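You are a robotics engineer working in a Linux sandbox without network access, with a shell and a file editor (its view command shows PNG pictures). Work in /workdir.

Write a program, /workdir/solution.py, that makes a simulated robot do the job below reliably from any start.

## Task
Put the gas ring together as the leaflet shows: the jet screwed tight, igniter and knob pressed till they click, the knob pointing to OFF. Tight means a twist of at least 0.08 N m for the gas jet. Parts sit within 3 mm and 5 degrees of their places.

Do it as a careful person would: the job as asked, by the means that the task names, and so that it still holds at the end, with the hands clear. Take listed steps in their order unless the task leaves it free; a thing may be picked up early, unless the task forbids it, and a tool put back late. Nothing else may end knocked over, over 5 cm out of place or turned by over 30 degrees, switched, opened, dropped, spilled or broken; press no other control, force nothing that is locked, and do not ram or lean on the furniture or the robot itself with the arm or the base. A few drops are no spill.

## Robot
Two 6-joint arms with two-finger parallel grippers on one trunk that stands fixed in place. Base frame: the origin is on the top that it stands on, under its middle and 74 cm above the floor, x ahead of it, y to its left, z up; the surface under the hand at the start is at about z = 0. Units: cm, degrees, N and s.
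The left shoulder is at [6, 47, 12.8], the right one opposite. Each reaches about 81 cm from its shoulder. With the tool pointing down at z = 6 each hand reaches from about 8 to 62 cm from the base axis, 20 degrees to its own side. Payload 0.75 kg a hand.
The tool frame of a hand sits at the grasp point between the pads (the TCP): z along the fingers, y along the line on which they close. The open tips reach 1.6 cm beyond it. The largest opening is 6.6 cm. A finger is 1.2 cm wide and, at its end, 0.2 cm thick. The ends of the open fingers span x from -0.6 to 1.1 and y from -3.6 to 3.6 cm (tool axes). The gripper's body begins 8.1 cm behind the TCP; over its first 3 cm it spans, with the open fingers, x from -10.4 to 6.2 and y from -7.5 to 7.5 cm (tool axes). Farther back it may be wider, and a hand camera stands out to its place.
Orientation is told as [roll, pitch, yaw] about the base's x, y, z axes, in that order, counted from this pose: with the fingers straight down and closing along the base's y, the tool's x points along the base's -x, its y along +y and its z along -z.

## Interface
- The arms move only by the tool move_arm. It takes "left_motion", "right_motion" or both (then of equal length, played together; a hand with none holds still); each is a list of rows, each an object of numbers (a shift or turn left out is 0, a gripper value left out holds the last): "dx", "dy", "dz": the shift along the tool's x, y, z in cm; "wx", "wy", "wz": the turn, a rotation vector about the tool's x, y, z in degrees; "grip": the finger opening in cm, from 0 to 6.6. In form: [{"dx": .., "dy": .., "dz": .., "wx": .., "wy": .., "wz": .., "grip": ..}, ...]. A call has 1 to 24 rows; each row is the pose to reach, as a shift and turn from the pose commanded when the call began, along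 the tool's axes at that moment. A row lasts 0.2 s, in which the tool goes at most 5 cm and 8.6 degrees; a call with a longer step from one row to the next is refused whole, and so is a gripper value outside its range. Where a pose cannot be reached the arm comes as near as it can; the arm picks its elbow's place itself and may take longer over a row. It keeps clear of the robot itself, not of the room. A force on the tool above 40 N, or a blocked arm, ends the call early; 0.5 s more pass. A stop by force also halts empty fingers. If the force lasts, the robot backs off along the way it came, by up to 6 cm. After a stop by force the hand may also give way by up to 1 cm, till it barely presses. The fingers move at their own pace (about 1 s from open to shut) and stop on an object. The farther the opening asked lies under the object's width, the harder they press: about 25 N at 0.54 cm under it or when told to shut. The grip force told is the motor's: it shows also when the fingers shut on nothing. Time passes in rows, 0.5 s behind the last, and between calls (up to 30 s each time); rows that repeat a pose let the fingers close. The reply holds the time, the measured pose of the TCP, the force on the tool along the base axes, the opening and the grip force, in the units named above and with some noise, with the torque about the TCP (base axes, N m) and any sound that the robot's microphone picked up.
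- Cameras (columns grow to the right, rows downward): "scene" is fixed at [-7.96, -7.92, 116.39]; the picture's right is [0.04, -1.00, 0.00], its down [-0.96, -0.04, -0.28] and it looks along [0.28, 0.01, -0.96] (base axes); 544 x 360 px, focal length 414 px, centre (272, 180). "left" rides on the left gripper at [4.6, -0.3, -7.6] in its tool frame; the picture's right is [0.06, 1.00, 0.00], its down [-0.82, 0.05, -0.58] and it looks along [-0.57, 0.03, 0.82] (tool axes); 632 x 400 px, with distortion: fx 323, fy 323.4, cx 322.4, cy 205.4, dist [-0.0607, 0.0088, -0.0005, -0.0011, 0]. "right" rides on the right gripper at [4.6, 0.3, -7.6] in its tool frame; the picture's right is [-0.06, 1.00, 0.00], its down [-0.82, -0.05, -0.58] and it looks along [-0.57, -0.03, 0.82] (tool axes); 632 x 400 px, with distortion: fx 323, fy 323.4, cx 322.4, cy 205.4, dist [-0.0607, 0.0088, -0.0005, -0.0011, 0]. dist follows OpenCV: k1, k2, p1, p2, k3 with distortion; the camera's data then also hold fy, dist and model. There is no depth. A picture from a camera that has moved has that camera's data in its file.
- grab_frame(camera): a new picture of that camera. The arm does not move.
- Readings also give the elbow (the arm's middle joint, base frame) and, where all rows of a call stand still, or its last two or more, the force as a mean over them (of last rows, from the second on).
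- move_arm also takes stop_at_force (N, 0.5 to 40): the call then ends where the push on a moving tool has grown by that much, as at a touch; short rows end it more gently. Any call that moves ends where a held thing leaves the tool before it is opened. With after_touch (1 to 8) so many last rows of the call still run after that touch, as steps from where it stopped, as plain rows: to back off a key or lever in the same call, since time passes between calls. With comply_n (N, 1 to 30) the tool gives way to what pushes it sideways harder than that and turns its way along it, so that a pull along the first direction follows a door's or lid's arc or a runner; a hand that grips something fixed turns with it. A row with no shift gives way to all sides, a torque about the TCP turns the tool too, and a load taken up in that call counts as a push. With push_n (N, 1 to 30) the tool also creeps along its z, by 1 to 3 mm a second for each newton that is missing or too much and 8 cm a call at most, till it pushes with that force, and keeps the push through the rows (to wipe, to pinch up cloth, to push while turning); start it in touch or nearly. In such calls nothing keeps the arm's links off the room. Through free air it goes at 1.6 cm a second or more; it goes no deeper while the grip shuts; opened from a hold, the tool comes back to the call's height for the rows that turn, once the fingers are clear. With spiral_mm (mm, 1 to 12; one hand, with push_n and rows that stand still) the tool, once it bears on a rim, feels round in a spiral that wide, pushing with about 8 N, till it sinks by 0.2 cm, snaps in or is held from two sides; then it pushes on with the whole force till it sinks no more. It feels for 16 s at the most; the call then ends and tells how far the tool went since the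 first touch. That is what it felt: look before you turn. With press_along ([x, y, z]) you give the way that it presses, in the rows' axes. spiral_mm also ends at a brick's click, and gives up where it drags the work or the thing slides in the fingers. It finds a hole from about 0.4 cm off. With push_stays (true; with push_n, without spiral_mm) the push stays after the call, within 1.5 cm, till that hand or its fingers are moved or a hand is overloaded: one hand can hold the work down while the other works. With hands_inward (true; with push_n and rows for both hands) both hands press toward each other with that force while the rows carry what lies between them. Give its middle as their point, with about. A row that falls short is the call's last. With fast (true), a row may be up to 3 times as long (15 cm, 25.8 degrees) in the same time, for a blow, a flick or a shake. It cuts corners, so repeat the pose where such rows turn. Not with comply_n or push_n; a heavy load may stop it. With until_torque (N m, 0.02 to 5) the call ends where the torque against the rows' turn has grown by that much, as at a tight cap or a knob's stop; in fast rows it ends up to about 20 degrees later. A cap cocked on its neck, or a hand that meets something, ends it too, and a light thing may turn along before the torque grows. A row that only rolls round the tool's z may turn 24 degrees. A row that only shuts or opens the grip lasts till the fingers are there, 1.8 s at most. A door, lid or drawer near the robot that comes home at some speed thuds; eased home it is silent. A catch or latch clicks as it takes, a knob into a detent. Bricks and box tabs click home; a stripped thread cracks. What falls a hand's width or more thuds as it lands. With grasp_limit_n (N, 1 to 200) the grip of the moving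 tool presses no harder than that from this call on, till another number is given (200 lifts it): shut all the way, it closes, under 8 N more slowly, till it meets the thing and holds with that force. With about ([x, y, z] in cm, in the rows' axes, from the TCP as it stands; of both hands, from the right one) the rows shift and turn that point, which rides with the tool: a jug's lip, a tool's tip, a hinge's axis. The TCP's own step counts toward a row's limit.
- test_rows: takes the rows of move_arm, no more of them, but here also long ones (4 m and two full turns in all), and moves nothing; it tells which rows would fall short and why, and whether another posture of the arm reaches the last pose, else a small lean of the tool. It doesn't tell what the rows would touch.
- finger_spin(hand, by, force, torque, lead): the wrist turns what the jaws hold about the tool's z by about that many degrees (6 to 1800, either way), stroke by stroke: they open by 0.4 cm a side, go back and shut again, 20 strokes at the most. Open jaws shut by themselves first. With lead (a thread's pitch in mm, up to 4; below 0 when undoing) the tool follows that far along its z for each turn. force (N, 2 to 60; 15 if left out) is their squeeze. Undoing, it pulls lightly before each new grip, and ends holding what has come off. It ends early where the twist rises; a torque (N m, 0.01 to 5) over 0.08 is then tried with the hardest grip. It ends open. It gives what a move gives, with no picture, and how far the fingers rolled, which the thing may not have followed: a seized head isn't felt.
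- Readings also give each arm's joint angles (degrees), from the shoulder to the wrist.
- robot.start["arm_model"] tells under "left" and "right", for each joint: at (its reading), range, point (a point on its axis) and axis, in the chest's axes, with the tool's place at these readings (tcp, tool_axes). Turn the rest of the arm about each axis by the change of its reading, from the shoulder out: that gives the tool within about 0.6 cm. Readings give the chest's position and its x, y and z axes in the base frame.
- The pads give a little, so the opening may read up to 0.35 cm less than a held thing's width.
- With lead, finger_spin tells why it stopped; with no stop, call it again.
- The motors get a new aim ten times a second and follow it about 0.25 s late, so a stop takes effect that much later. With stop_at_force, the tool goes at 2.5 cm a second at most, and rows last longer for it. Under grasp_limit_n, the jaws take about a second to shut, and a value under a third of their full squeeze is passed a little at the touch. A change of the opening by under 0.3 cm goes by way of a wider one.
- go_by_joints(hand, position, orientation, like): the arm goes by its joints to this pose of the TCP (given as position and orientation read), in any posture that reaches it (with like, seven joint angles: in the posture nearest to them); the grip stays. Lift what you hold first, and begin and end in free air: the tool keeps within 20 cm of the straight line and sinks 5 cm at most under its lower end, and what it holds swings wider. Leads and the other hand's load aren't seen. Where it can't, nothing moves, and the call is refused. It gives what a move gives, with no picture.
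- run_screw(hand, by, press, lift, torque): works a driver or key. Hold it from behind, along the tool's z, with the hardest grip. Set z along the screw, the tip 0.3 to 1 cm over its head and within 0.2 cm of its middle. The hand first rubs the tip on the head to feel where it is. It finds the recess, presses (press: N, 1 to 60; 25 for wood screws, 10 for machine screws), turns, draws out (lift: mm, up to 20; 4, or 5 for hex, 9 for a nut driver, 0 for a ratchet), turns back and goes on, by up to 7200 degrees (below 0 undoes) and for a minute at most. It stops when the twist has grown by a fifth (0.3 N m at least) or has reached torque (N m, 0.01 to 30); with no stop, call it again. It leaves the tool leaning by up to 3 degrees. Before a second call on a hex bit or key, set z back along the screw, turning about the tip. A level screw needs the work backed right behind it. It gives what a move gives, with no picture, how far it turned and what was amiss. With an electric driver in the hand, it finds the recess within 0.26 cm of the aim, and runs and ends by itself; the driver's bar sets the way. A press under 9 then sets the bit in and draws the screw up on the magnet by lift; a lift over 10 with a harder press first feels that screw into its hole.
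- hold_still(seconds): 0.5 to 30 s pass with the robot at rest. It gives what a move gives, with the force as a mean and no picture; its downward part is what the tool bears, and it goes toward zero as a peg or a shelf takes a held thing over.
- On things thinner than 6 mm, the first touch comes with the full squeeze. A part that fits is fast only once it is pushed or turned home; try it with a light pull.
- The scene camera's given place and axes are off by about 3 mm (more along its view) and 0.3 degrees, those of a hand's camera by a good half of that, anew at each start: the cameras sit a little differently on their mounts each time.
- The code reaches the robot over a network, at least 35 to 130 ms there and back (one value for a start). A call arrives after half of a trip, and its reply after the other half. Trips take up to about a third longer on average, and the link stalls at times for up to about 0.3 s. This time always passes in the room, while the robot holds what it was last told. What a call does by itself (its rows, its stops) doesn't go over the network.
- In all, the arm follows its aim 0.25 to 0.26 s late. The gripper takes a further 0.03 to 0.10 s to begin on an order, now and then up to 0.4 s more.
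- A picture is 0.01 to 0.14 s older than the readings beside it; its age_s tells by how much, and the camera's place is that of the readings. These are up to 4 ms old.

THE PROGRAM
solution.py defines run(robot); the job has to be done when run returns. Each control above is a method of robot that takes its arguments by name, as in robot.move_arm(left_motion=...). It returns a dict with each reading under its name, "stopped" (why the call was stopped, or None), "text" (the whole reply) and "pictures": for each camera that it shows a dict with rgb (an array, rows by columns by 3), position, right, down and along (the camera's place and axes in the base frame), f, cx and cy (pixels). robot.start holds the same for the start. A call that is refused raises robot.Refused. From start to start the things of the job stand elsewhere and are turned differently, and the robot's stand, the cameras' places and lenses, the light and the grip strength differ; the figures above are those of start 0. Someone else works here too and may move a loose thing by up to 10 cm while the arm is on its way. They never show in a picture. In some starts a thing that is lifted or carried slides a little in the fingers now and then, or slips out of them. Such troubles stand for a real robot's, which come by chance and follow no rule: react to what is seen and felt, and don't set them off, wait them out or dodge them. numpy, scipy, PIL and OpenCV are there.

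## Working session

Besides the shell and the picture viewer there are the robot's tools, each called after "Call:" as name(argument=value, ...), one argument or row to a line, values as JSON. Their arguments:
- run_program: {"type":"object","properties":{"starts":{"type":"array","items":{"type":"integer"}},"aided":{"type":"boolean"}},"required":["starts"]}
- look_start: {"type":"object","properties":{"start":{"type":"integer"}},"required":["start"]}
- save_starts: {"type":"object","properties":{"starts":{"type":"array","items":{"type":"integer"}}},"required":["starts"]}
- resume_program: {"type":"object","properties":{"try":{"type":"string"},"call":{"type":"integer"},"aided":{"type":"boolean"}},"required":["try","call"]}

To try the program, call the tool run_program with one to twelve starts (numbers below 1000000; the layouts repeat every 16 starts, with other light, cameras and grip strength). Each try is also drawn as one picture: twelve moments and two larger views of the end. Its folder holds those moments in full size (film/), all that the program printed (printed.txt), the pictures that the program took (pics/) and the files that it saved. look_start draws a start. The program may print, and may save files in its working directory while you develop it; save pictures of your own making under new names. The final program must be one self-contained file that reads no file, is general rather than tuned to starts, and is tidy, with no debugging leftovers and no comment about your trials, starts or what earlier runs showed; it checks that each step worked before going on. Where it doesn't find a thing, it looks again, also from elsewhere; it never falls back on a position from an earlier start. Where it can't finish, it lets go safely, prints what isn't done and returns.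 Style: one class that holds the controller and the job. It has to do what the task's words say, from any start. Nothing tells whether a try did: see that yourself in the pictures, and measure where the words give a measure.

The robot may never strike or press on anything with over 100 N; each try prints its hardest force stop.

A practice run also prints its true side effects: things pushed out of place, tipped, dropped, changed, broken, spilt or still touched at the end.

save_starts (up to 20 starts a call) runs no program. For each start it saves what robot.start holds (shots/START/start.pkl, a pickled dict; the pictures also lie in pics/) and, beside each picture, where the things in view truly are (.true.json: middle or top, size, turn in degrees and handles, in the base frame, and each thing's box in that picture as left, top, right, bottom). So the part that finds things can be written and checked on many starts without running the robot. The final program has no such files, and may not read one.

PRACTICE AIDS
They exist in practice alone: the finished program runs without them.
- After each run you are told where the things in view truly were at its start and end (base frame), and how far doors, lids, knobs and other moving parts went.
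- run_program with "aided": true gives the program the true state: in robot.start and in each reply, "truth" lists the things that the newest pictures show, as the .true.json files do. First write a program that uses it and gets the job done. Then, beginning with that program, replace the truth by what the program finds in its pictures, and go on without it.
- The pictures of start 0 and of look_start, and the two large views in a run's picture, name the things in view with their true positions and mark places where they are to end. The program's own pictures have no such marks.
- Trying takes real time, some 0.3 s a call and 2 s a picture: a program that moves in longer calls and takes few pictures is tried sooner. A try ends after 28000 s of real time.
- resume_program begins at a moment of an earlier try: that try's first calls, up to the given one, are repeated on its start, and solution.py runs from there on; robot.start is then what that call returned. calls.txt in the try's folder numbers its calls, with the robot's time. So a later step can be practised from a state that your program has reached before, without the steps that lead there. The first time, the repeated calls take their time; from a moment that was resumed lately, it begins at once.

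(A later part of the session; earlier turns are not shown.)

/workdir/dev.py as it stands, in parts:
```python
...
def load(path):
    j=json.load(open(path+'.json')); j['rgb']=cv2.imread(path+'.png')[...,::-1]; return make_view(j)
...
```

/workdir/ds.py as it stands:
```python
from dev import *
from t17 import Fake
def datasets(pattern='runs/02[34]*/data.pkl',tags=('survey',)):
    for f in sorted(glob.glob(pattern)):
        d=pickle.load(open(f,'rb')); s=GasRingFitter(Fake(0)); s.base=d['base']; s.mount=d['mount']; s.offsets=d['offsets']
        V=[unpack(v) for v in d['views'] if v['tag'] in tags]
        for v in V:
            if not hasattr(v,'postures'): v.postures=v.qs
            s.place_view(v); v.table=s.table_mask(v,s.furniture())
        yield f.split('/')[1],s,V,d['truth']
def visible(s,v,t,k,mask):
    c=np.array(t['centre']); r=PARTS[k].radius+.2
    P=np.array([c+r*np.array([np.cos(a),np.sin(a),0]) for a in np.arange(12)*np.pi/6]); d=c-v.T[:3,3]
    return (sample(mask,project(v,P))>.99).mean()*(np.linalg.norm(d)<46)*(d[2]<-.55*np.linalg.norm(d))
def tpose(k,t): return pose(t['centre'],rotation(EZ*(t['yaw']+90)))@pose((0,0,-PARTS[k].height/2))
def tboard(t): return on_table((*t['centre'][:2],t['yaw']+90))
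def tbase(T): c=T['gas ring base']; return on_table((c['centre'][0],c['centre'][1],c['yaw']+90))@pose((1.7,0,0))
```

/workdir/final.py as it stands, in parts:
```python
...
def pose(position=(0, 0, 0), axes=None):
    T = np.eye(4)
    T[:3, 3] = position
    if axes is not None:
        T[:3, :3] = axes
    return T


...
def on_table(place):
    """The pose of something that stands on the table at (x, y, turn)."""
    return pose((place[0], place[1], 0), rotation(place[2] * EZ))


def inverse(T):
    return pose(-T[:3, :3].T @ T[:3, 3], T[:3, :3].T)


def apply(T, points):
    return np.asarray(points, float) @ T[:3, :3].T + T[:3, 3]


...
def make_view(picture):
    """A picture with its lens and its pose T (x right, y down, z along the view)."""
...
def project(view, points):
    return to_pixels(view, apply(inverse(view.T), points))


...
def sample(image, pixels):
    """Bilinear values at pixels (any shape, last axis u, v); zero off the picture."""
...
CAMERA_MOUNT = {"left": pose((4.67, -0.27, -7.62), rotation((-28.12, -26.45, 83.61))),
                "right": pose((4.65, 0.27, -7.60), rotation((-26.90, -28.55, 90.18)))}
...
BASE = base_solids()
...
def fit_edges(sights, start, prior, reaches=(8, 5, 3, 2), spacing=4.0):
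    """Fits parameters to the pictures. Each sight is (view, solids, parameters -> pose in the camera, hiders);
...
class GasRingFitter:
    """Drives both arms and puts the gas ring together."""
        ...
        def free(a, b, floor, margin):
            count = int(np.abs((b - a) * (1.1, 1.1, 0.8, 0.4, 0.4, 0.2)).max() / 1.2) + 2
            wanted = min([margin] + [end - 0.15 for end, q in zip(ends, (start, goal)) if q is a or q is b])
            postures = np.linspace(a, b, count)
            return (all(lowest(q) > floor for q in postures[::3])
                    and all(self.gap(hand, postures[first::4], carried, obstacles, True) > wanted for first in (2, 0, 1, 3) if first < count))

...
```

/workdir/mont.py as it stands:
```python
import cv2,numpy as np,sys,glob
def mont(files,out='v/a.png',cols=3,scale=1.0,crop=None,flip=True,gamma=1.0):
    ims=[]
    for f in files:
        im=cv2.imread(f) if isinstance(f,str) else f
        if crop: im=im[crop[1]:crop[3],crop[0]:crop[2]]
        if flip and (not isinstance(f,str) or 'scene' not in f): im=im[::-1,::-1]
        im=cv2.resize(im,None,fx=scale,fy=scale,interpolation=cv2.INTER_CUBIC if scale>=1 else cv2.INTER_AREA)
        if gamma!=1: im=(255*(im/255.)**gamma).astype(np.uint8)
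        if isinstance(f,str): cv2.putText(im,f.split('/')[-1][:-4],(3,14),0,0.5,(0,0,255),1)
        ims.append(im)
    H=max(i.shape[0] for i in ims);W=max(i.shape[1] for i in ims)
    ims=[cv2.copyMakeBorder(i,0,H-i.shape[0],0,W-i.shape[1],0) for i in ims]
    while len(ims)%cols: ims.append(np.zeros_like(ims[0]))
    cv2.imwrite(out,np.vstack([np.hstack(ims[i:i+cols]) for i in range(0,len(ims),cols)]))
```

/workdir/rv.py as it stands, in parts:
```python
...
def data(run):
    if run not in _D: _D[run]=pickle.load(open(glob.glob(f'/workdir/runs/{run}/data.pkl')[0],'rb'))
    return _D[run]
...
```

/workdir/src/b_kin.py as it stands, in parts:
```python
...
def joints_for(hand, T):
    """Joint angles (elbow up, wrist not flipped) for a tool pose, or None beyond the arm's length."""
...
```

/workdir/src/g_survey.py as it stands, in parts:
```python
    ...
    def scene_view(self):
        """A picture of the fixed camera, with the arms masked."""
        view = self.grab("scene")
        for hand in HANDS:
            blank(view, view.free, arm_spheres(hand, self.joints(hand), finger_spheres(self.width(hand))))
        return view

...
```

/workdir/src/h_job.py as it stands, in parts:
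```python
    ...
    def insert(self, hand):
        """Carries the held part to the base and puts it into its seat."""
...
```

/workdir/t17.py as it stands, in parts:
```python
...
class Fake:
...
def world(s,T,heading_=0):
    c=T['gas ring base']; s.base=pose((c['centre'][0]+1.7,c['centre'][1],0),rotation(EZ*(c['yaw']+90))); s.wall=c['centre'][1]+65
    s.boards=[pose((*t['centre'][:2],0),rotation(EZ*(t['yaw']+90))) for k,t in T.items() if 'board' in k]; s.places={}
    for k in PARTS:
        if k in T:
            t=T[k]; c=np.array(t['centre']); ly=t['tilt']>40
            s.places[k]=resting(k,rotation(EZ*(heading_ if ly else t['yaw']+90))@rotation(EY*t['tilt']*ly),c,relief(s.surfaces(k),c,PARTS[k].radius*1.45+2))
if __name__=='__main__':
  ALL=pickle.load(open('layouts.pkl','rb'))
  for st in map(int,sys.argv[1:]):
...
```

View /workdir/v/a.png

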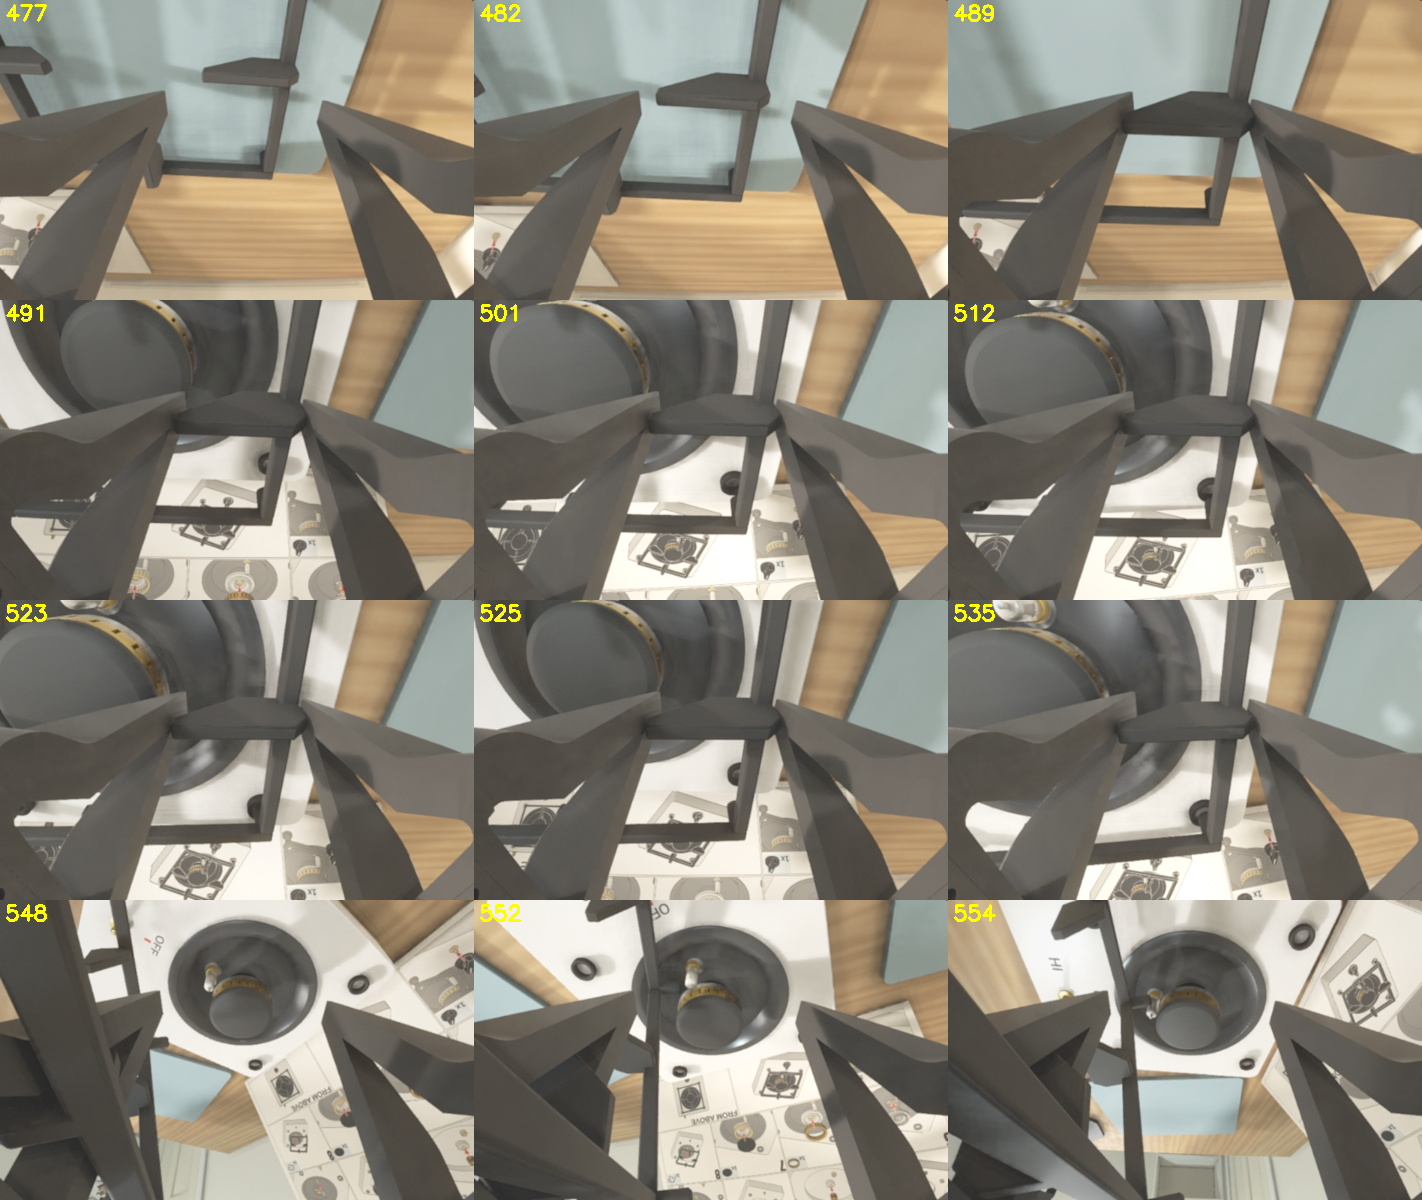

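```bash
cd /workdir && sed -n '/CHECKPOINT.*pan support/,/CHECKPOINT.*knob/p' runs/032_start19/log.txt | cut -c1-160; python - <<'E'
import json,numpy as np,sys
sys.path.insert(0,'/workdir')
from dev import *
for n in [482,489,491,501,512,523,525,535,548]:
    j=json.load(open(f'runs/035_start51/pics/{n:03d}_left.json')); C=pose(j['position'],np.array([j['right'],j['down'],j['along']]).T); T=C@inverse(CAMERA_MOUNT['left'])
    print(n,T[:3,3].round(2),T[:3,2].round(3),joints_for('left',T).round(1))
E
python - <<'E'
import pickle,sys
sys.path.insert(0,'/workdir')
from rv import *
d=data('032_start19')
print(d['offsets'])
for v in d['views']:
    if 'support' in v['tag'] and 'held' in v['tag'] or v['tag']=='approach pan support': print(v['call'],v['angles'].round(1),v['tool'][:3,3].round(2),v['tool'][:3,2].round(3))
E
```

```text
CHECKPOINT 455 pan support t=678 real=962
located pan support #461 [37.10 28.83 1.31] err[0.01 -0.07 0.15] T0/0 y0
approach pan support left tilt -5 cost 0.6 pad [0.35 1.05] goal [36.76 -1.69 6.12] T0 real=976
  down q0.81 err[0.06 0.12 0.05] T0/0 y0 miss [-0.10 -0.05 -0.37 1.27 0.41 -0.42] #470 F[1.90 -2.40 -0.40] w6.20
  load q0.83 s0.92 [0.09 0.07 -0.08 -0.70 -0.02 0.24] err[0.03 0.10 0.16] T1/0 y-0 #473 F[0.40 -1.30 -8.10] w4.65
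  load q0.77 s0.92 [-0.01 0.00 0.03 0.16 -0.07 0.05] err[0.07 0.08 0.06] T0/0 y-1 #475 F[-1.30 2.10 -5.10] w4.65
     base [0.00 0.11 -0.13 -0.01 -0.11 0.04]
      SEEN [-0.30 -0.47 2.28] y-0.5 t0.5 TRUE [-0.28 -0.45 2.04] y270.0 t0
  load q0.52 s0.57 [-0.17 -0.01 0.07 -0.32 -1.64 1.03] err[0.10 0.04 -0.02] T1/1 y-1 #485 F[-1.60 5.20 -6.50] w4.62
     base [0.06 -0.06 -0.04 -0.10 -0.15 -0.21]
      SEEN [0.10 -0.84 1.55] y-1.3 t1.6 TRUE [0.13 -0.84 1.54] y269.0 t1
  load q0.73 s0.92 [-0.11 0.03 -0.14 -0.85 -5.66 -0.32] err[0.07 -0.01 -0.05] T2/2 y-0 #495 F[-3.50 7.10 -7.00] w4.61
     base [-0.02 -0.04 0.05 -0.06 -0.03 0.04]
      SEEN [0.28 -0.61 1.12] y0.1 t2.3 TRUE [0.32 -0.63 1.24] y270.0 t2
  lined up [-0.42 0.70 1.34 6.24 2.47 -0.11] #504 F[-0.20 0.00 -5.90] w4.61
  lowered 0.42 [-0.02 -0.33 0.40 -0.33 0.19 -0.33] #508 F[2.30 -2.80 3.90] w4.59 TRUE [0.01 -0.24 0.74] y270.0 t2
    #509 t=751.9 ['the left tool went since the first touch: [-0.01, 0.2, -0.68]', 'stopped in row 2 (left hand): it sank and bears again, or is held from two s
  SPIRAL [-0.03 0.22 -0.67 -1.33 -1.38 0.10] #509 F[1.60 -3.50 0.80] w4.66 TRUE [0.00 -0.04 0.04] y270.0 t0
  load q0.65 s0.79 [0.09 -0.02 -0.10 0.94 1.71 -0.26] err[0.12 0.01 -0.01] T0/0 y-0 #510 F[1.60 -3.50 0.80] w4.66
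     base [0.03 0.05 -0.02 -0.07 -0.22 0.02]
      SEEN [-0.01 -0.10 0.05] y0.0 t0.2 TRUE [0.00 -0.04 0.04] y270.0 t0
  press_home True #510 F[1.60 -3.50 0.80] w4.66
     base [0.00 0.00 -0.04 -0.05 -0.21 -0.01]
INSPECT pan support #514 q0.74 SEEN [0.07 -0.04 0.09] y0.0 t0.2 TRUE [0.00 -0.04 0.04] y270.0 t0 True
CHECKPOINT 514 control knob t=755 real=1145
482 [37.85 35.24  7.49] [ 0.09 -0.   -1.  ] [ 21.3   1.  119.7  -2.2  54.6  13.9]
489 [38.28 35.01  8.62] [ 0.09  0.01 -1.  ] [ 21.9   0.8 117.5  -3.1  57.2  14.3]
491 [37.44  4.02 13.36] [ 0.09  0.01 -1.  ] [55.5 36.  54.6 -4.4 87.3 49.3]
501 [37.52  4.52 11.89] [ 0.02  0.08 -1.  ] [54.7 40.2 49.8 -3.5 93.  48.8]
512 [37.37  4.27 11.72] [-0.01  0.11 -0.99] [54.8 43.3 44.7 -3.  97.5 47.7]
523 [37.27  4.81 10.28] [-0.01  0.04 -1.  ] [53.7 38.7 55.6 -0.7 88.1 47.6]
525 [37.62  4.29 13.16] [ 0.    0.02 -1.  ] [53.8 38.6 50.2 -0.7 92.  47.5]
535 [37.13  4.59 10.52] [-0.09  0.2  -0.98] [ 54.6  50.3  34.5  -2.5 107.3  47.7]
548 [31.71  6.41 20.51] [ 0.14 -0.23 -0.96] [57.5 13.1 78.6  0.3 72.6 -5.8]
{'left': array([-0.26,  0.  , -0.22,  0.5 ,  0.47,  3.12]), 'right': array([-1.9 , -0.31,  0.04,  3.88,  1.23, -1.54])}
463 [ 40.3   9.2 104.   -3.2  62.7  32.7] [36.91 22.1   9.85] [ 0.08 -0.01 -1.  ]
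466 [ 40.2  10.7 106.9  -5.   59.   34.1] [36.97 22.88  7.48] [ 0.09  0.02 -1.  ]
473 [ 40.2  10.9 104.6  -4.5  60.9  34.1] [37.34 22.32  8.43] [ 0.09  0.01 -1.  ]
475 [ 63.2  38.2  52.4   1.7  85.2 -33.1] [30.21 -2.02 12.54] [-0.   -0.08 -1.  ]
485 [ 63.1  42.9  44.7   1.2  90.9 -33.1] [30.69 -2.37 12.11] [-0.02 -0.03 -1.  ]
495 [ 63.1  46.5  38.8   0.7  96.  -31.9] [30.85 -2.34 11.74] [-0.03  0.01 -1.  ]
510 [ 63.9  43.1  47.9  -1.5  89.5 -31.5] [30.54 -1.78 10.22] [ 0.01  0.02 -1.  ]
514 [ 63.9  43.3  39.5  -1.5  97.1 -31.6] [30.54 -1.82 14.46] [ 0.01  0.01 -1.  ]
```

Call:
save_starts(
  starts=[48,100,101,102,103,104,105,106,107,108,109,110,111,112,113,114,115,116,117,118],
)

```text
shots/48: start.pkl, pics/000_scene.true.json, pics/000_right.true.json, pics/000_left.true.json
shots/100: start.pkl, pics/000_scene.true.json, pics/000_right.true.json, pics/000_left.true.json
shots/101: start.pkl, pics/000_scene.true.json, pics/000_right.true.json, pics/000_left.true.json
shots/102: start.pkl, pics/000_scene.true.json, pics/000_right.true.json, pics/000_left.true.json
shots/103: start.pkl, pics/000_scene.true.json, pics/000_right.true.json, pics/000_left.true.json
shots/104: start.pkl, pics/000_scene.true.json, pics/000_right.true.json, pics/000_left.true.json
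shots/105: start.pkl, pics/000_scene.true.json, pics/000_right.true.json, pics/000_left.true.json
shots/106: start.pkl, pics/000_scene.true.json, pics/000_right.true.json, pics/000_left.true.json
shots/107: start.pkl, pics/000_scene.true.json, pics/000_right.true.json, pics/000_left.true.json
shots/108: start.pkl, pics/000_scene.true.json, pics/000_right.true.json, pics/000_left.true.json
shots/109: start.pkl, pics/000_scene.true.json, pics/000_right.true.json, pics/000_left.true.json
shots/110: start.pkl, pics/000_scene.true.json, pics/000_right.true.json, pics/000_left.true.json
shots/111: start.pkl, pics/000_scene.true.json, pics/000_right.true.json, pics/000_left.true.json
shots/112: start.pkl, pics/000_scene.true.json, pics/000_right.true.json, pics/000_left.true.json
shots/113: start.pkl, pics/000_scene.true.json, pics/000_right.true.json, pics/000_left.true.json
shots/114: start.pkl, pics/000_scene.true.json, pics/000_right.true.json, pics/000_left.true.json
shots/115: start.pkl, pics/000_scene.true.json, pics/000_right.true.json, pics/000_left.true.json
shots/116: start.pkl, pics/000_scene.true.json, pics/000_right.true.json, pics/000_left.true.json
shots/117: start.pkl, pics/000_scene.true.json, pics/000_right.true.json, pics/000_left.true.json
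shots/118: start.pkl, pics/000_scene.true.json, pics/000_right.true.json, pics/000_left.true.json
```

Call:
save_starts(
  starts=[119,120,121,122,123,124,125,126,127,128,129,130,131,132,133,134,135,136,137,138],
)

```text
shots/119: start.pkl, pics/000_scene.true.json, pics/000_right.true.json, pics/000_left.true.json
shots/120: start.pkl, pics/000_scene.true.json, pics/000_right.true.json, pics/000_left.true.json
shots/121: start.pkl, pics/000_scene.true.json, pics/000_right.true.json, pics/000_left.true.json
shots/122: start.pkl, pics/000_scene.true.json, pics/000_right.true.json, pics/000_left.true.json
shots/123: start.pkl, pics/000_scene.true.json, pics/000_right.true.json, pics/000_left.true.json
shots/124: start.pkl, pics/000_scene.true.json, pics/000_right.true.json, pics/000_left.true.json
shots/125: start.pkl, pics/000_scene.true.json, pics/000_right.true.json, pics/000_left.true.json
shots/126: start.pkl, pics/000_scene.true.json, pics/000_right.true.json, pics/000_left.true.json
shots/127: start.pkl, pics/000_scene.true.json, pics/000_right.true.json, pics/000_left.true.json
shots/128: start.pkl, pics/000_scene.true.json, pics/000_right.true.json, pics/000_left.true.json
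shots/129: start.pkl, pics/000_scene.true.json, pics/000_right.true.json, pics/000_left.true.json
shots/130: start.pkl, pics/000_scene.true.json, pics/000_right.true.json, pics/000_left.true.json
shots/131: start.pkl, pics/000_scene.true.json, pics/000_right.true.json, pics/000_left.true.json
shots/132: start.pkl, pics/000_scene.true.json, pics/000_right.true.json, pics/000_left.true.json
shots/133: start.pkl, pics/000_scene.true.json, pics/000_right.true.json, pics/000_left.true.json
shots/134: start.pkl, pics/000_scene.true.json, pics/000_right.true.json, pics/000_left.true.json
shots/135: start.pkl, pics/000_scene.true.json, pics/000_right.true.json, pics/000_left.true.json
shots/136: start.pkl, pics/000_scene.true.json, pics/000_right.true.json, pics/000_left.true.json
shots/137: start.pkl, pics/000_scene.true.json, pics/000_right.true.json, pics/000_left.true.json
shots/138: start.pkl, pics/000_scene.true.json, pics/000_right.true.json, pics/000_left.true.json
```

Call:
save_starts(
  starts=[139,140,141,142,143,144,145,146,147,148,149,150,151,152,153,154,155,156,157,158],
)

```text
shots/139: start.pkl, pics/000_scene.true.json, pics/000_right.true.json, pics/000_left.true.json
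shots/140: start.pkl, pics/000_scene.true.json, pics/000_right.true.json, pics/000_left.true.json
shots/141: start.pkl, pics/000_scene.true.json, pics/000_right.true.json, pics/000_left.true.json
shots/142: start.pkl, pics/000_scene.true.json, pics/000_right.true.json, pics/000_left.true.json
shots/143: start.pkl, pics/000_scene.true.json, pics/000_right.true.json, pics/000_left.true.json
shots/144: start.pkl, pics/000_scene.true.json, pics/000_right.true.json, pics/000_left.true.json
shots/145: start.pkl, pics/000_scene.true.json, pics/000_right.true.json, pics/000_left.true.json
shots/146: start.pkl, pics/000_scene.true.json, pics/000_right.true.json, pics/000_left.true.json
shots/147: start.pkl, pics/000_scene.true.json, pics/000_right.true.json, pics/000_left.true.json
shots/148: start.pkl, pics/000_scene.true.json, pics/000_right.true.json, pics/000_left.true.json
shots/149: start.pkl, pics/000_scene.true.json, pics/000_right.true.json, pics/000_left.true.json
shots/150: start.pkl, pics/000_scene.true.json, pics/000_right.true.json, pics/000_left.true.json
shots/151: start.pkl, pics/000_scene.true.json, pics/000_right.true.json, pics/000_left.true.json
shots/152: start.pkl, pics/000_scene.true.json, pics/000_right.true.json, pics/000_left.true.json
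shots/153: start.pkl, pics/000_scene.true.json, pics/000_right.true.json, pics/000_left.true.json
shots/154: start.pkl, pics/000_scene.true.json, pics/000_right.true.json, pics/000_left.true.json
shots/155: start.pkl, pics/000_scene.true.json, pics/000_right.true.json, pics/000_left.true.json
shots/156: start.pkl, pics/000_scene.true.json, pics/000_right.true.json, pics/000_left.true.json
shots/157: start.pkl, pics/000_scene.true.json, pics/000_right.true.json, pics/000_left.true.json
shots/158: start.pkl, pics/000_scene.true.json, pics/000_right.true.json, pics/000_left.true.json
```

```bash
cd /workdir && cat src/d_vision.py; grep -n "def make_view" -A22 src/*.py | cut -d- -f3- | head -40
```

```text
# ---------------------------------------------------------------- matching edges


def tones(rgb):
    """Log brightness, yellowness and redness."""
    r, g, b = np.moveaxis(np.log(rgb + 6), -1, 0)
    return (r + g + b) / 3, g - b, r - g


def ramp(value, low, high):
    return np.clip((value - low) / (high - low), 0, 1)


def edge_profiles(view, uv, edges, reach):
    """Strength of a fitting edge at whole-pixel steps (-reach .. reach) along the normal of each edge point."""
    steps = np.arange(-reach - 2, reach + 3.0)
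    line = uv[:, None] + edges.normals[:, None] * steps[:, None]
    across = 0.8 * edges.normals[:, None, ::-1] * [1, -1]
    rgb = (sample(view.rgb, line - across) + sample(view.rgb, line) + sample(view.rgb, line + across)) / 3
    free = sample(view.free, line) > 0.99
    strength = np.linalg.norm(rgb[:, 3:-1] - rgb[:, 1:-3], axis=2)
    light, yellow, red = (tone[:, :-4] - tone[:, 4:] for tone in tones(rgb))
    gate = np.ones_like(strength)
    for colour, change in (("black", -2.5 * light), ("brass", 3 * yellow), ("red", 3 * red), ("blue", -2 * (yellow + red))):
        sign = ((edges.behind == colour).astype(float) - (edges.ahead == colour))[:, None]
        gate = np.where(sign != 0, ramp(sign * change, 0.1, 0.7), gate)
    faint = edges.open & (edges.behind == "black") & (edges.ahead == "black")
    gain = np.where(faint, 7, 3) / (rgb.mean((1, 2)) + 40)
    return strength, gate * (free[:, :-4] & free[:, 4:]) * np.tanh(gain[:, None] * strength)


def find_edges(view, uv, edges, reach):
    """For each edge point the offset of the best edge along its normal, and how clear that edge is (0 to 1)."""
    strength, score = edge_profiles(view, uv, edges, reach + 1)
    before, here, after = strength[:, :-2], strength[:, 1:-1], strength[:, 2:]
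    steps = np.arange(-reach, reach + 1.0)
    score = score[:, 1:-1] * ((here >= before) & (here > after))
    best = np.argmax(score * np.exp(-0.7 * (steps / reach) ** 2), 1)
    rows = np.arange(len(uv))
    a, b, c = before[rows, best], here[rows, best], after[rows, best]
    return steps[best] + np.clip(0.5 * (a - c) / np.minimum(a - 2 * b + c, -1e-6), -0.5, 0.5), score[rows, best]


def trust(edges):
    """Outlines between two colours count fully, creases within one colour little."""
    return np.where(edges.behind != edges.ahead, 1.0, np.where(edges.open, 0.35, 0.15))


def fit_edges(sights, start, prior, reaches=(8, 5, 3, 2), spacing=4.0):
    """Fits parameters to the pictures. Each sight is (view, solids, parameters -> pose in the camera, hiders);
    prior(parameters) gives further residuals in standard deviations.
    Returns the parameters, their covariance, and for each sight the share and count of its outline that is matched."""
    x = np.array(start, float)
    for reach in reaches:
        found = []
        for view, solids, place, hiders in sights:
            edges = visible_edges(solids, view, place(x), spacing, hiders)
            uv = to_pixels(view, apply(place(x), edges.points))
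            offset, score = find_edges(view, uv, edges, reach)
            found.append(Record(view=view, place=place, edges=edges, score=score, aim=uv + offset[:, None] * edges.normals))

        def misses(p):
            return [np.sum((to_pixels(f.view, apply(f.place(p), f.edges.points)) - f.aim) * f.edges.normals, 1) for f in found]

        weight = np.concatenate([f.score * trust(f.edges) for f in found]) / EDGE_NOISE ** 2
        for scale in (0.5 * reach, 0.3 * reach, 0.22 * reach):
            now, extra = np.concatenate(misses(x)), prior(x)
            slope = np.array([np.r_[np.concatenate(misses(x + d)) - now, prior(x + d) - extra] for d in 1e-3 * np.eye(len(x))]).T / 1e-3
            w = np.r_[weight * (2.0 / reach) / (1 + (now / scale) ** 2) ** 2, np.ones(len(extra))]
            information = slope.T @ (slope * w[:, None]) + 1e-6 * np.eye(len(x))
            x = x - np.linalg.solve(information, slope.T @ (w * np.r_[now, extra]))
    shares = []
    for f, miss in zip(found, misses(x)):
        outline = trust(f.edges) == 1
        matched = outline & (np.abs(miss) < 1.0) & (f.score > 0.12)
        weight = trust(f.edges)
        quality = weight @ (np.exp(-miss ** 2) * ramp(f.score, 0.05, 0.35)) / (weight.sum() + 4)
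        shares.append(Record(share=matched.sum() / max(outline.sum(), 1), count=int(matched.sum()), quality=quality))
    return x, np.linalg.inv(information), shares


EDGE_NOISE = 0.8


def tone_slopes(view, blur):
    if blur not in view.slopes:
        tone = np.dstack(tones(cv2.GaussianBlur(view.rgb, (0, 0), blur))).astype(np.float32)
        clear = cv2.erode(view.free, np.ones((2 * int(1.5 * blur + 1) + 1,) * 2, np.uint8))[..., None]
        view.slopes[blur] = [cv2.Sobel(tone, cv2.CV_32F, *way, scale=blur / 3.2) * clear for way in ((1, 0), (0, 1))]
    return view.slopes[blur]


def search_shift(view, solids, in_camera, radius, step=2.0, hiders=(), spacing=7.0):
    """Slides a thing's outline over the picture. Returns its score (0 to 1) and its pose at the best place."""
    edges = visible_edges(solids, view, in_camera, spacing, hiders)
    use = trust(edges) > 0.2
    if use.sum() < 6:
        return 0.0, in_camera
    grid = np.arange(-int(radius / step), int(radius / step) + 1) * step
    shifts = np.array([(u, v) for u in grid for v in grid if np.hypot(u, v) <= radius + 1e-6])
    where = to_pixels(view, apply(in_camera, edges.points[use]))[:, None] + shifts
    along_u, along_v = (sample(slope, where) for slope in tone_slopes(view, 0.6 * step))
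    normals = edges.normals[use]
    rise = along_u * normals[:, 0, None, None] + along_v * normals[:, 1, None, None]
    response = np.sqrt(rise ** 2 @ np.array([1.0, 6.0, 6.0]))
    for colour, change in (("black", 0.6 * rise[..., 0]), ("brass", -0.8 * rise[..., 1]), ("red", -rise[..., 2])):
        sign = ((edges.behind[use] == colour).astype(float) - (edges.ahead[use] == colour))[:, None]
        response = np.where(sign != 0, np.maximum(sign * change, 0), response)
    weight = trust(edges)[use]
    scores = weight @ np.tanh(3.5 * response) / weight.sum()
    best = int(np.argmax(scores))
    middle = np.median(where[:, len(shifts) // 2], 0)
    a, b = camera_rays(view, [middle, middle + shifts[best]])
    return float(scores[best]), pose(axes=swing(a, b)) @ in_camera
src/a_geom.py:98:def make_view(picture):
    """A picture with its lens and its pose T (x right, y down, z along the view)."""
    axes = np.array([picture["right"], picture["down"], picture["along"]], float).T
    u, _, vt = np.linalg.svd(axes)
    lens = np.array([[picture["f"], 0, picture["cx"]], [0, picture.get("fy", picture["f"]), picture["cy"]], [0, 0, 1.0]])
    rgb = np.asarray(picture["rgb"])[..., :3].astype(np.float32)
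    return Record(T=pose(picture["position"], u @ vt), lens=lens, rgb=rgb, free=np.ones(rgb.shape[:2], np.float32),
                  dist=np.array(picture.get("dist", np.zeros(5)), float), slopes={})


def to_pixels(view, points):
    """Pixels of points given in the camera's frame; points far outside the view are sent off the picture."""
    z = np.maximum(points[..., 2], 1e-3)
    x, y = points[..., 0] / z, points[..., 1] / z
    k1, k2, p1, p2, k3 = view.dist
    r2 = np.minimum(x * x + y * y, 3.0)
    radial = 1 + r2 * (k1 + r2 * (k2 + r2 * k3))
    x, y = x * radial + 2 * p1 * x * y + p2 * (r2 + 2 * x * x), y * radial + p1 * (r2 + 2 * y * y) + 2 * p2 * x * y
    uv = np.stack([view.lens[0, 0] * x + view.lens[0, 2], view.lens[1, 1] * y + view.lens[1, 2]], -1)
    return np.where(((points[..., 2] > 0.5) & (r2 < 3.0))[..., None], uv, -1e4)


def project(view, points):
```

```bash
cd /workdir && cat > t60.py <<'E'
from dev import *
import dev
from t17 import Fake
ALL=pickle.load(open('layouts.pkl','rb')); ims=[]
for st in [48]+list(range(100,159)):
    s=GasRingFitter(Fake(st)); p=s.reply['pictures']['scene']; s.grab=lambda c: make_view(p)
    v=s.scene_view(); c=ALL[st%16]['gas ring base']; B=on_table((c['centre'][0],c['centre'][1],c['yaw']+90))@pose((1.7,0,0))
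    scale=v.lens[0,0]/np.linalg.norm(v.T[:3,3]-B[:3,3]); v.free[:]=np.maximum(v.free,0)
    x,_,(m,)=fit_edges([(v,BASE,lambda x: inverse(v.T)@B@on_table(x),())],np.zeros(3),lambda x:x/(3,3,8),(8,6,4,3,2),2.5)
    print(st,p['rgb'].shape[:2],np.round(p['position']),'px/cm %.1f share %.2f n %d free %.2f'%(scale,m.share,m.count,sample(v.free,project(v,apply(B,[(x,y,6) for x in range(-15,10,3) for y in range(-11,12,3)]))).mean()),x.round(1))
    ims.append(cv2.putText(cv2.resize(p['rgb'][...,::-1].copy(),(192,128),interpolation=cv2.INTER_AREA),str(st),(2,12),0,.45,(0,255,255),1))
cv2.imwrite('v/a.png',np.vstack([np.hstack(ims[i:i+6]) for i in range(0,60,6)]))
E
python t60.py
```

```text
48 (360, 544) [  3.  20. 116.] px/cm 2.3 share 0.59 n 104 free 0.86 [ 0.1 -0.1 -0.1]
100 (360, 544) [ -5. -30. 115.] px/cm 3.2 share 0.80 n 156 free 0.64 [ 0.4  0.5 -0.1]
101 (360, 544) [  2.   1. 124.] px/cm 3.0 share 0.82 n 113 free 0.57 [ 0.3 -0.1 -0.5]
102 (360, 544) [ -25. -165.   86.] px/cm 2.6 share 0.76 n 237 free 0.92 [ 0.4  1.1 -0.5]
103 (360, 544) [-18. -31. 143.] px/cm 3.2 share 0.79 n 124 free 0.62 [-0.5 -0.2 -0.1]
104 (360, 544) [-21. -17. 118.] px/cm 3.5 share 0.78 n 311 free 1.00 [-0.7  0.3 -0.2]
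105 (360, 544) [ -3. -16. 120.] px/cm 3.7 share 0.74 n 236 free 0.75 [-0.4  0.8  0.4]
106 (360, 544) [ -3.   7. 111.] px/cm 3.2 share 0.77 n 250 free 0.90 [-0.1 -0.2 -0. ]
107 (360, 544) [ -5.  11. 114.] px/cm 2.3 share 0.72 n 144 free 0.85 [ 0.7  0.1 -0.3]
108 (360, 544) [ -7.   3. 111.] px/cm 3.4 share 0.76 n 198 free 0.72 [-0.4  0.4  0.3]
109 (360, 544) [  4.   2. 118.] px/cm 3.4 share 0.78 n 155 free 0.63 [0.3 0.8 0.2]
110 (360, 544) [ -6. -55.  98.] px/cm 4.2 share 0.80 n 126 free 0.48 [-0.2 -0.4 -0.4]
111 (360, 544) [  2.  11. 122.] px/cm 3.0 share 0.78 n 120 free 0.68 [0.2 0.4 0.4]
112 (360, 544) [ -6.  12. 115.] px/cm 2.5 share 0.73 n 158 free 0.89 [ 0.8 -0.5 -0.2]
113 (360, 544) [-26.  -9. 151.] px/cm 3.1 share 0.79 n 137 free 0.72 [0.5 0.9 0.4]
114 (360, 544) [-19.   4. 155.] px/cm 3.0 share 0.80 n 128 free 0.77 [1.  0.8 0.2]
115 (360, 544) [  1.   2. 121.] px/cm 3.4 share 0.80 n 257 free 0.82 [-0.3 -0.1  0.2]
116 (360, 544) [-16. -60.  97.] px/cm 3.7 share 0.72 n 173 free 0.56 [0.3 1.5 0.2]
117 (360, 544) [  1.   2. 123.] px/cm 3.1 share 0.72 n 198 free 0.83 [ 1.2  0.5 -0.5]
118 (360, 544) [ -9. -16. 118.] px/cm 3.6 share 0.76 n 251 free 0.84 [ 0.2  0.1 -0.3]
119 (360, 544) [-14. -41. 141.] px/cm 3.2 share 0.65 n 135 free 0.60 [-0.3 -0.   0.2]
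120 (360, 544) [-19. -16. 119.] px/cm 3.4 share 0.76 n 292 free 1.00 [ 0.2  0.2 -0.2]
121 (360, 544) [-15. -66.  97.] px/cm 3.8 share 0.72 n 217 free 0.72 [-0.5 -0.1  0. ]
122 (360, 544) [ -0. -14. 111.] px/cm 2.5 share 0.67 n 121 free 0.79 [-0.2 -0.2 -0. ]
123 (360, 544) [-52. -86. 155.] px/cm 2.5 share 0.73 n 175 free 0.92 [ 0.2  0.6 -0. ]
124 (360, 544) [  3.  17. 113.] px/cm 4.1 share 0.72 n 209 free 0.74 [ 0.3 -0.2 -0. ]
125 (360, 544) [ -9.  20. 113.] px/cm 3.2 share 0.72 n 227 free 0.89 [0.2 1.  0.1]
126 (360, 544) [  1.  -5. 116.] px/cm 4.1 share 0.80 n 316 free 0.96 [ 0.3 -0.3 -0. ]
127 (360, 544) [-22.  30. 149.] px/cm 3.1 share 0.76 n 150 free 0.75 [0.6 0.6 0.1]
128 (360, 544) [-30. -79. 123.] px/cm 3.1 share 0.73 n 117 free 0.52 [ 1.   0.1 -0.1]
129 (360, 544) [ -8.  -4. 120.] px/cm 3.7 share 0.79 n 263 free 0.92 [-0.3  0.3  0.1]
130 (360, 544) [ -3. -17. 121.] px/cm 3.2 share 0.70 n 186 free 0.72 [-0.1  0.3  0.2]
131 (360, 544) [ -6. -15. 119.] px/cm 3.1 share 0.79 n 245 free 1.00 [ 0.4  0.6 -0.1]
132 (360, 544) [-10. -94. 120.] px/cm 3.2 share 0.78 n 65 free 0.40 [ 0.2  1.4 -0. ]
133 (360, 544) [-15.   2. 155.] px/cm 3.0 share 0.75 n 183 free 0.86 [-0.1  0.7 -0.3]
134 (360, 544) [-18. -16. 152.] px/cm 3.1 share 0.75 n 192 free 0.89 [ 0.7  0.3 -0.7]
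135 (360, 544) [ -0.  13. 115.] px/cm 2.7 share 0.73 n 155 free 0.77 [-0.1 -0.   0.1]
136 (360, 544) [-34. -67.  89.] px/cm 3.8 share 0.72 n 265 free 1.00 [ 0.4  0.3 -0.5]
137 (360, 544) [ -6.  18. 115.] px/cm 3.2 share 0.74 n 138 free 0.58 [ 0.9 -0.2 -0.3]
138 (360, 544) [  7.  -3. 113.] px/cm 3.6 share 0.77 n 203 free 0.76 [ 0.6  0.4 -0.1]
139 (360, 544) [ -55. -153.   74.] px/cm 2.6 share 0.74 n 83 free 0.47 [ 0.6  1.  -0.4]
140 (360, 544) [  7.  36. 109.] px/cm 2.7 share 0.70 n 81 free 0.53 [-0.1  0.8 -0.4]
141 (360, 544) [-11. -10. 110.] px/cm 3.4 share 0.78 n 283 free 1.00 [-0.3  0.5  0.1]
142 (360, 544) [ -1. -21. 113.] px/cm 4.1 share 0.80 n 235 free 0.70 [-0.2  0.6 -0.2]
143 (360, 544) [ -1.  32. 118.] px/cm 3.3 share 0.75 n 220 free 0.88 [0.2 0.2 0.2]
144 (360, 544) [  3. -32. 116.] px/cm 2.7 share 0.70 n 88 free 0.54 [0.3 0.4 0.4]
145 (360, 544) [ -2.  -2. 121.] px/cm 3.7 share 0.75 n 149 free 0.61 [ 1.1 -0.7  0.2]
146 (360, 544) [-28. -50.  96.] px/cm 3.5 share 0.71 n 247 free 0.99 [-0.6  0.8  0.1]
147 (360, 544) [-13.  48. 103.] px/cm 2.9 share 0.77 n 165 free 0.76 [0.2 0.2 0.3]
148 (360, 544) [  3. -11. 120.] px/cm 3.5 share 0.77 n 219 free 0.88 [ 0.6 -0.2 -0. ]
149 (360, 544) [   3. -100.   49.] px/cm 4.1 share 0.89 n 242 free 0.87 [-0.1  0.6 -0.5]
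150 (360, 544) [  0.  -8. 121.] px/cm 3.9 share 0.76 n 254 free 0.82 [-0.7 -0.5 -0.8]
151 (360, 544) [-21. -78. 118.] px/cm 3.2 share 0.76 n 191 free 0.74 [0.3 1.  0.1]
152 (360, 544) [-32.  14. 148.] px/cm 3.1 share 0.77 n 200 free 0.85 [-1.1  0.1 -0.6]
153 (360, 544) [-20. -93.  62.] px/cm 4.1 share 0.75 n 49 free 0.32 [-0.5  0.9  0.7]
154 (360, 544) [-19. -34. 138.] px/cm 3.2 share 0.79 n 202 free 0.80 [ 0.5 -0.1 -0. ]
155 (360, 544) [  3. -29. 114.] px/cm 2.7 share 0.68 n 159 free 0.96 [-0.  -0.1 -0.5]
156 (360, 544) [  4. -10. 113.] px/cm 2.8 share 0.74 n 153 free 0.83 [-0.1 -0.4 -0.3]
157 (360, 544) [ -1.   2. 117.] px/cm 3.4 share 0.79 n 162 free 0.67 [ 0.1 -0.4  0.3]
158 (360, 544) [  5. -30. 113.] px/cm 4.0 share 0.78 n 251 free 0.93 [0.2 0.6 0.3]
```

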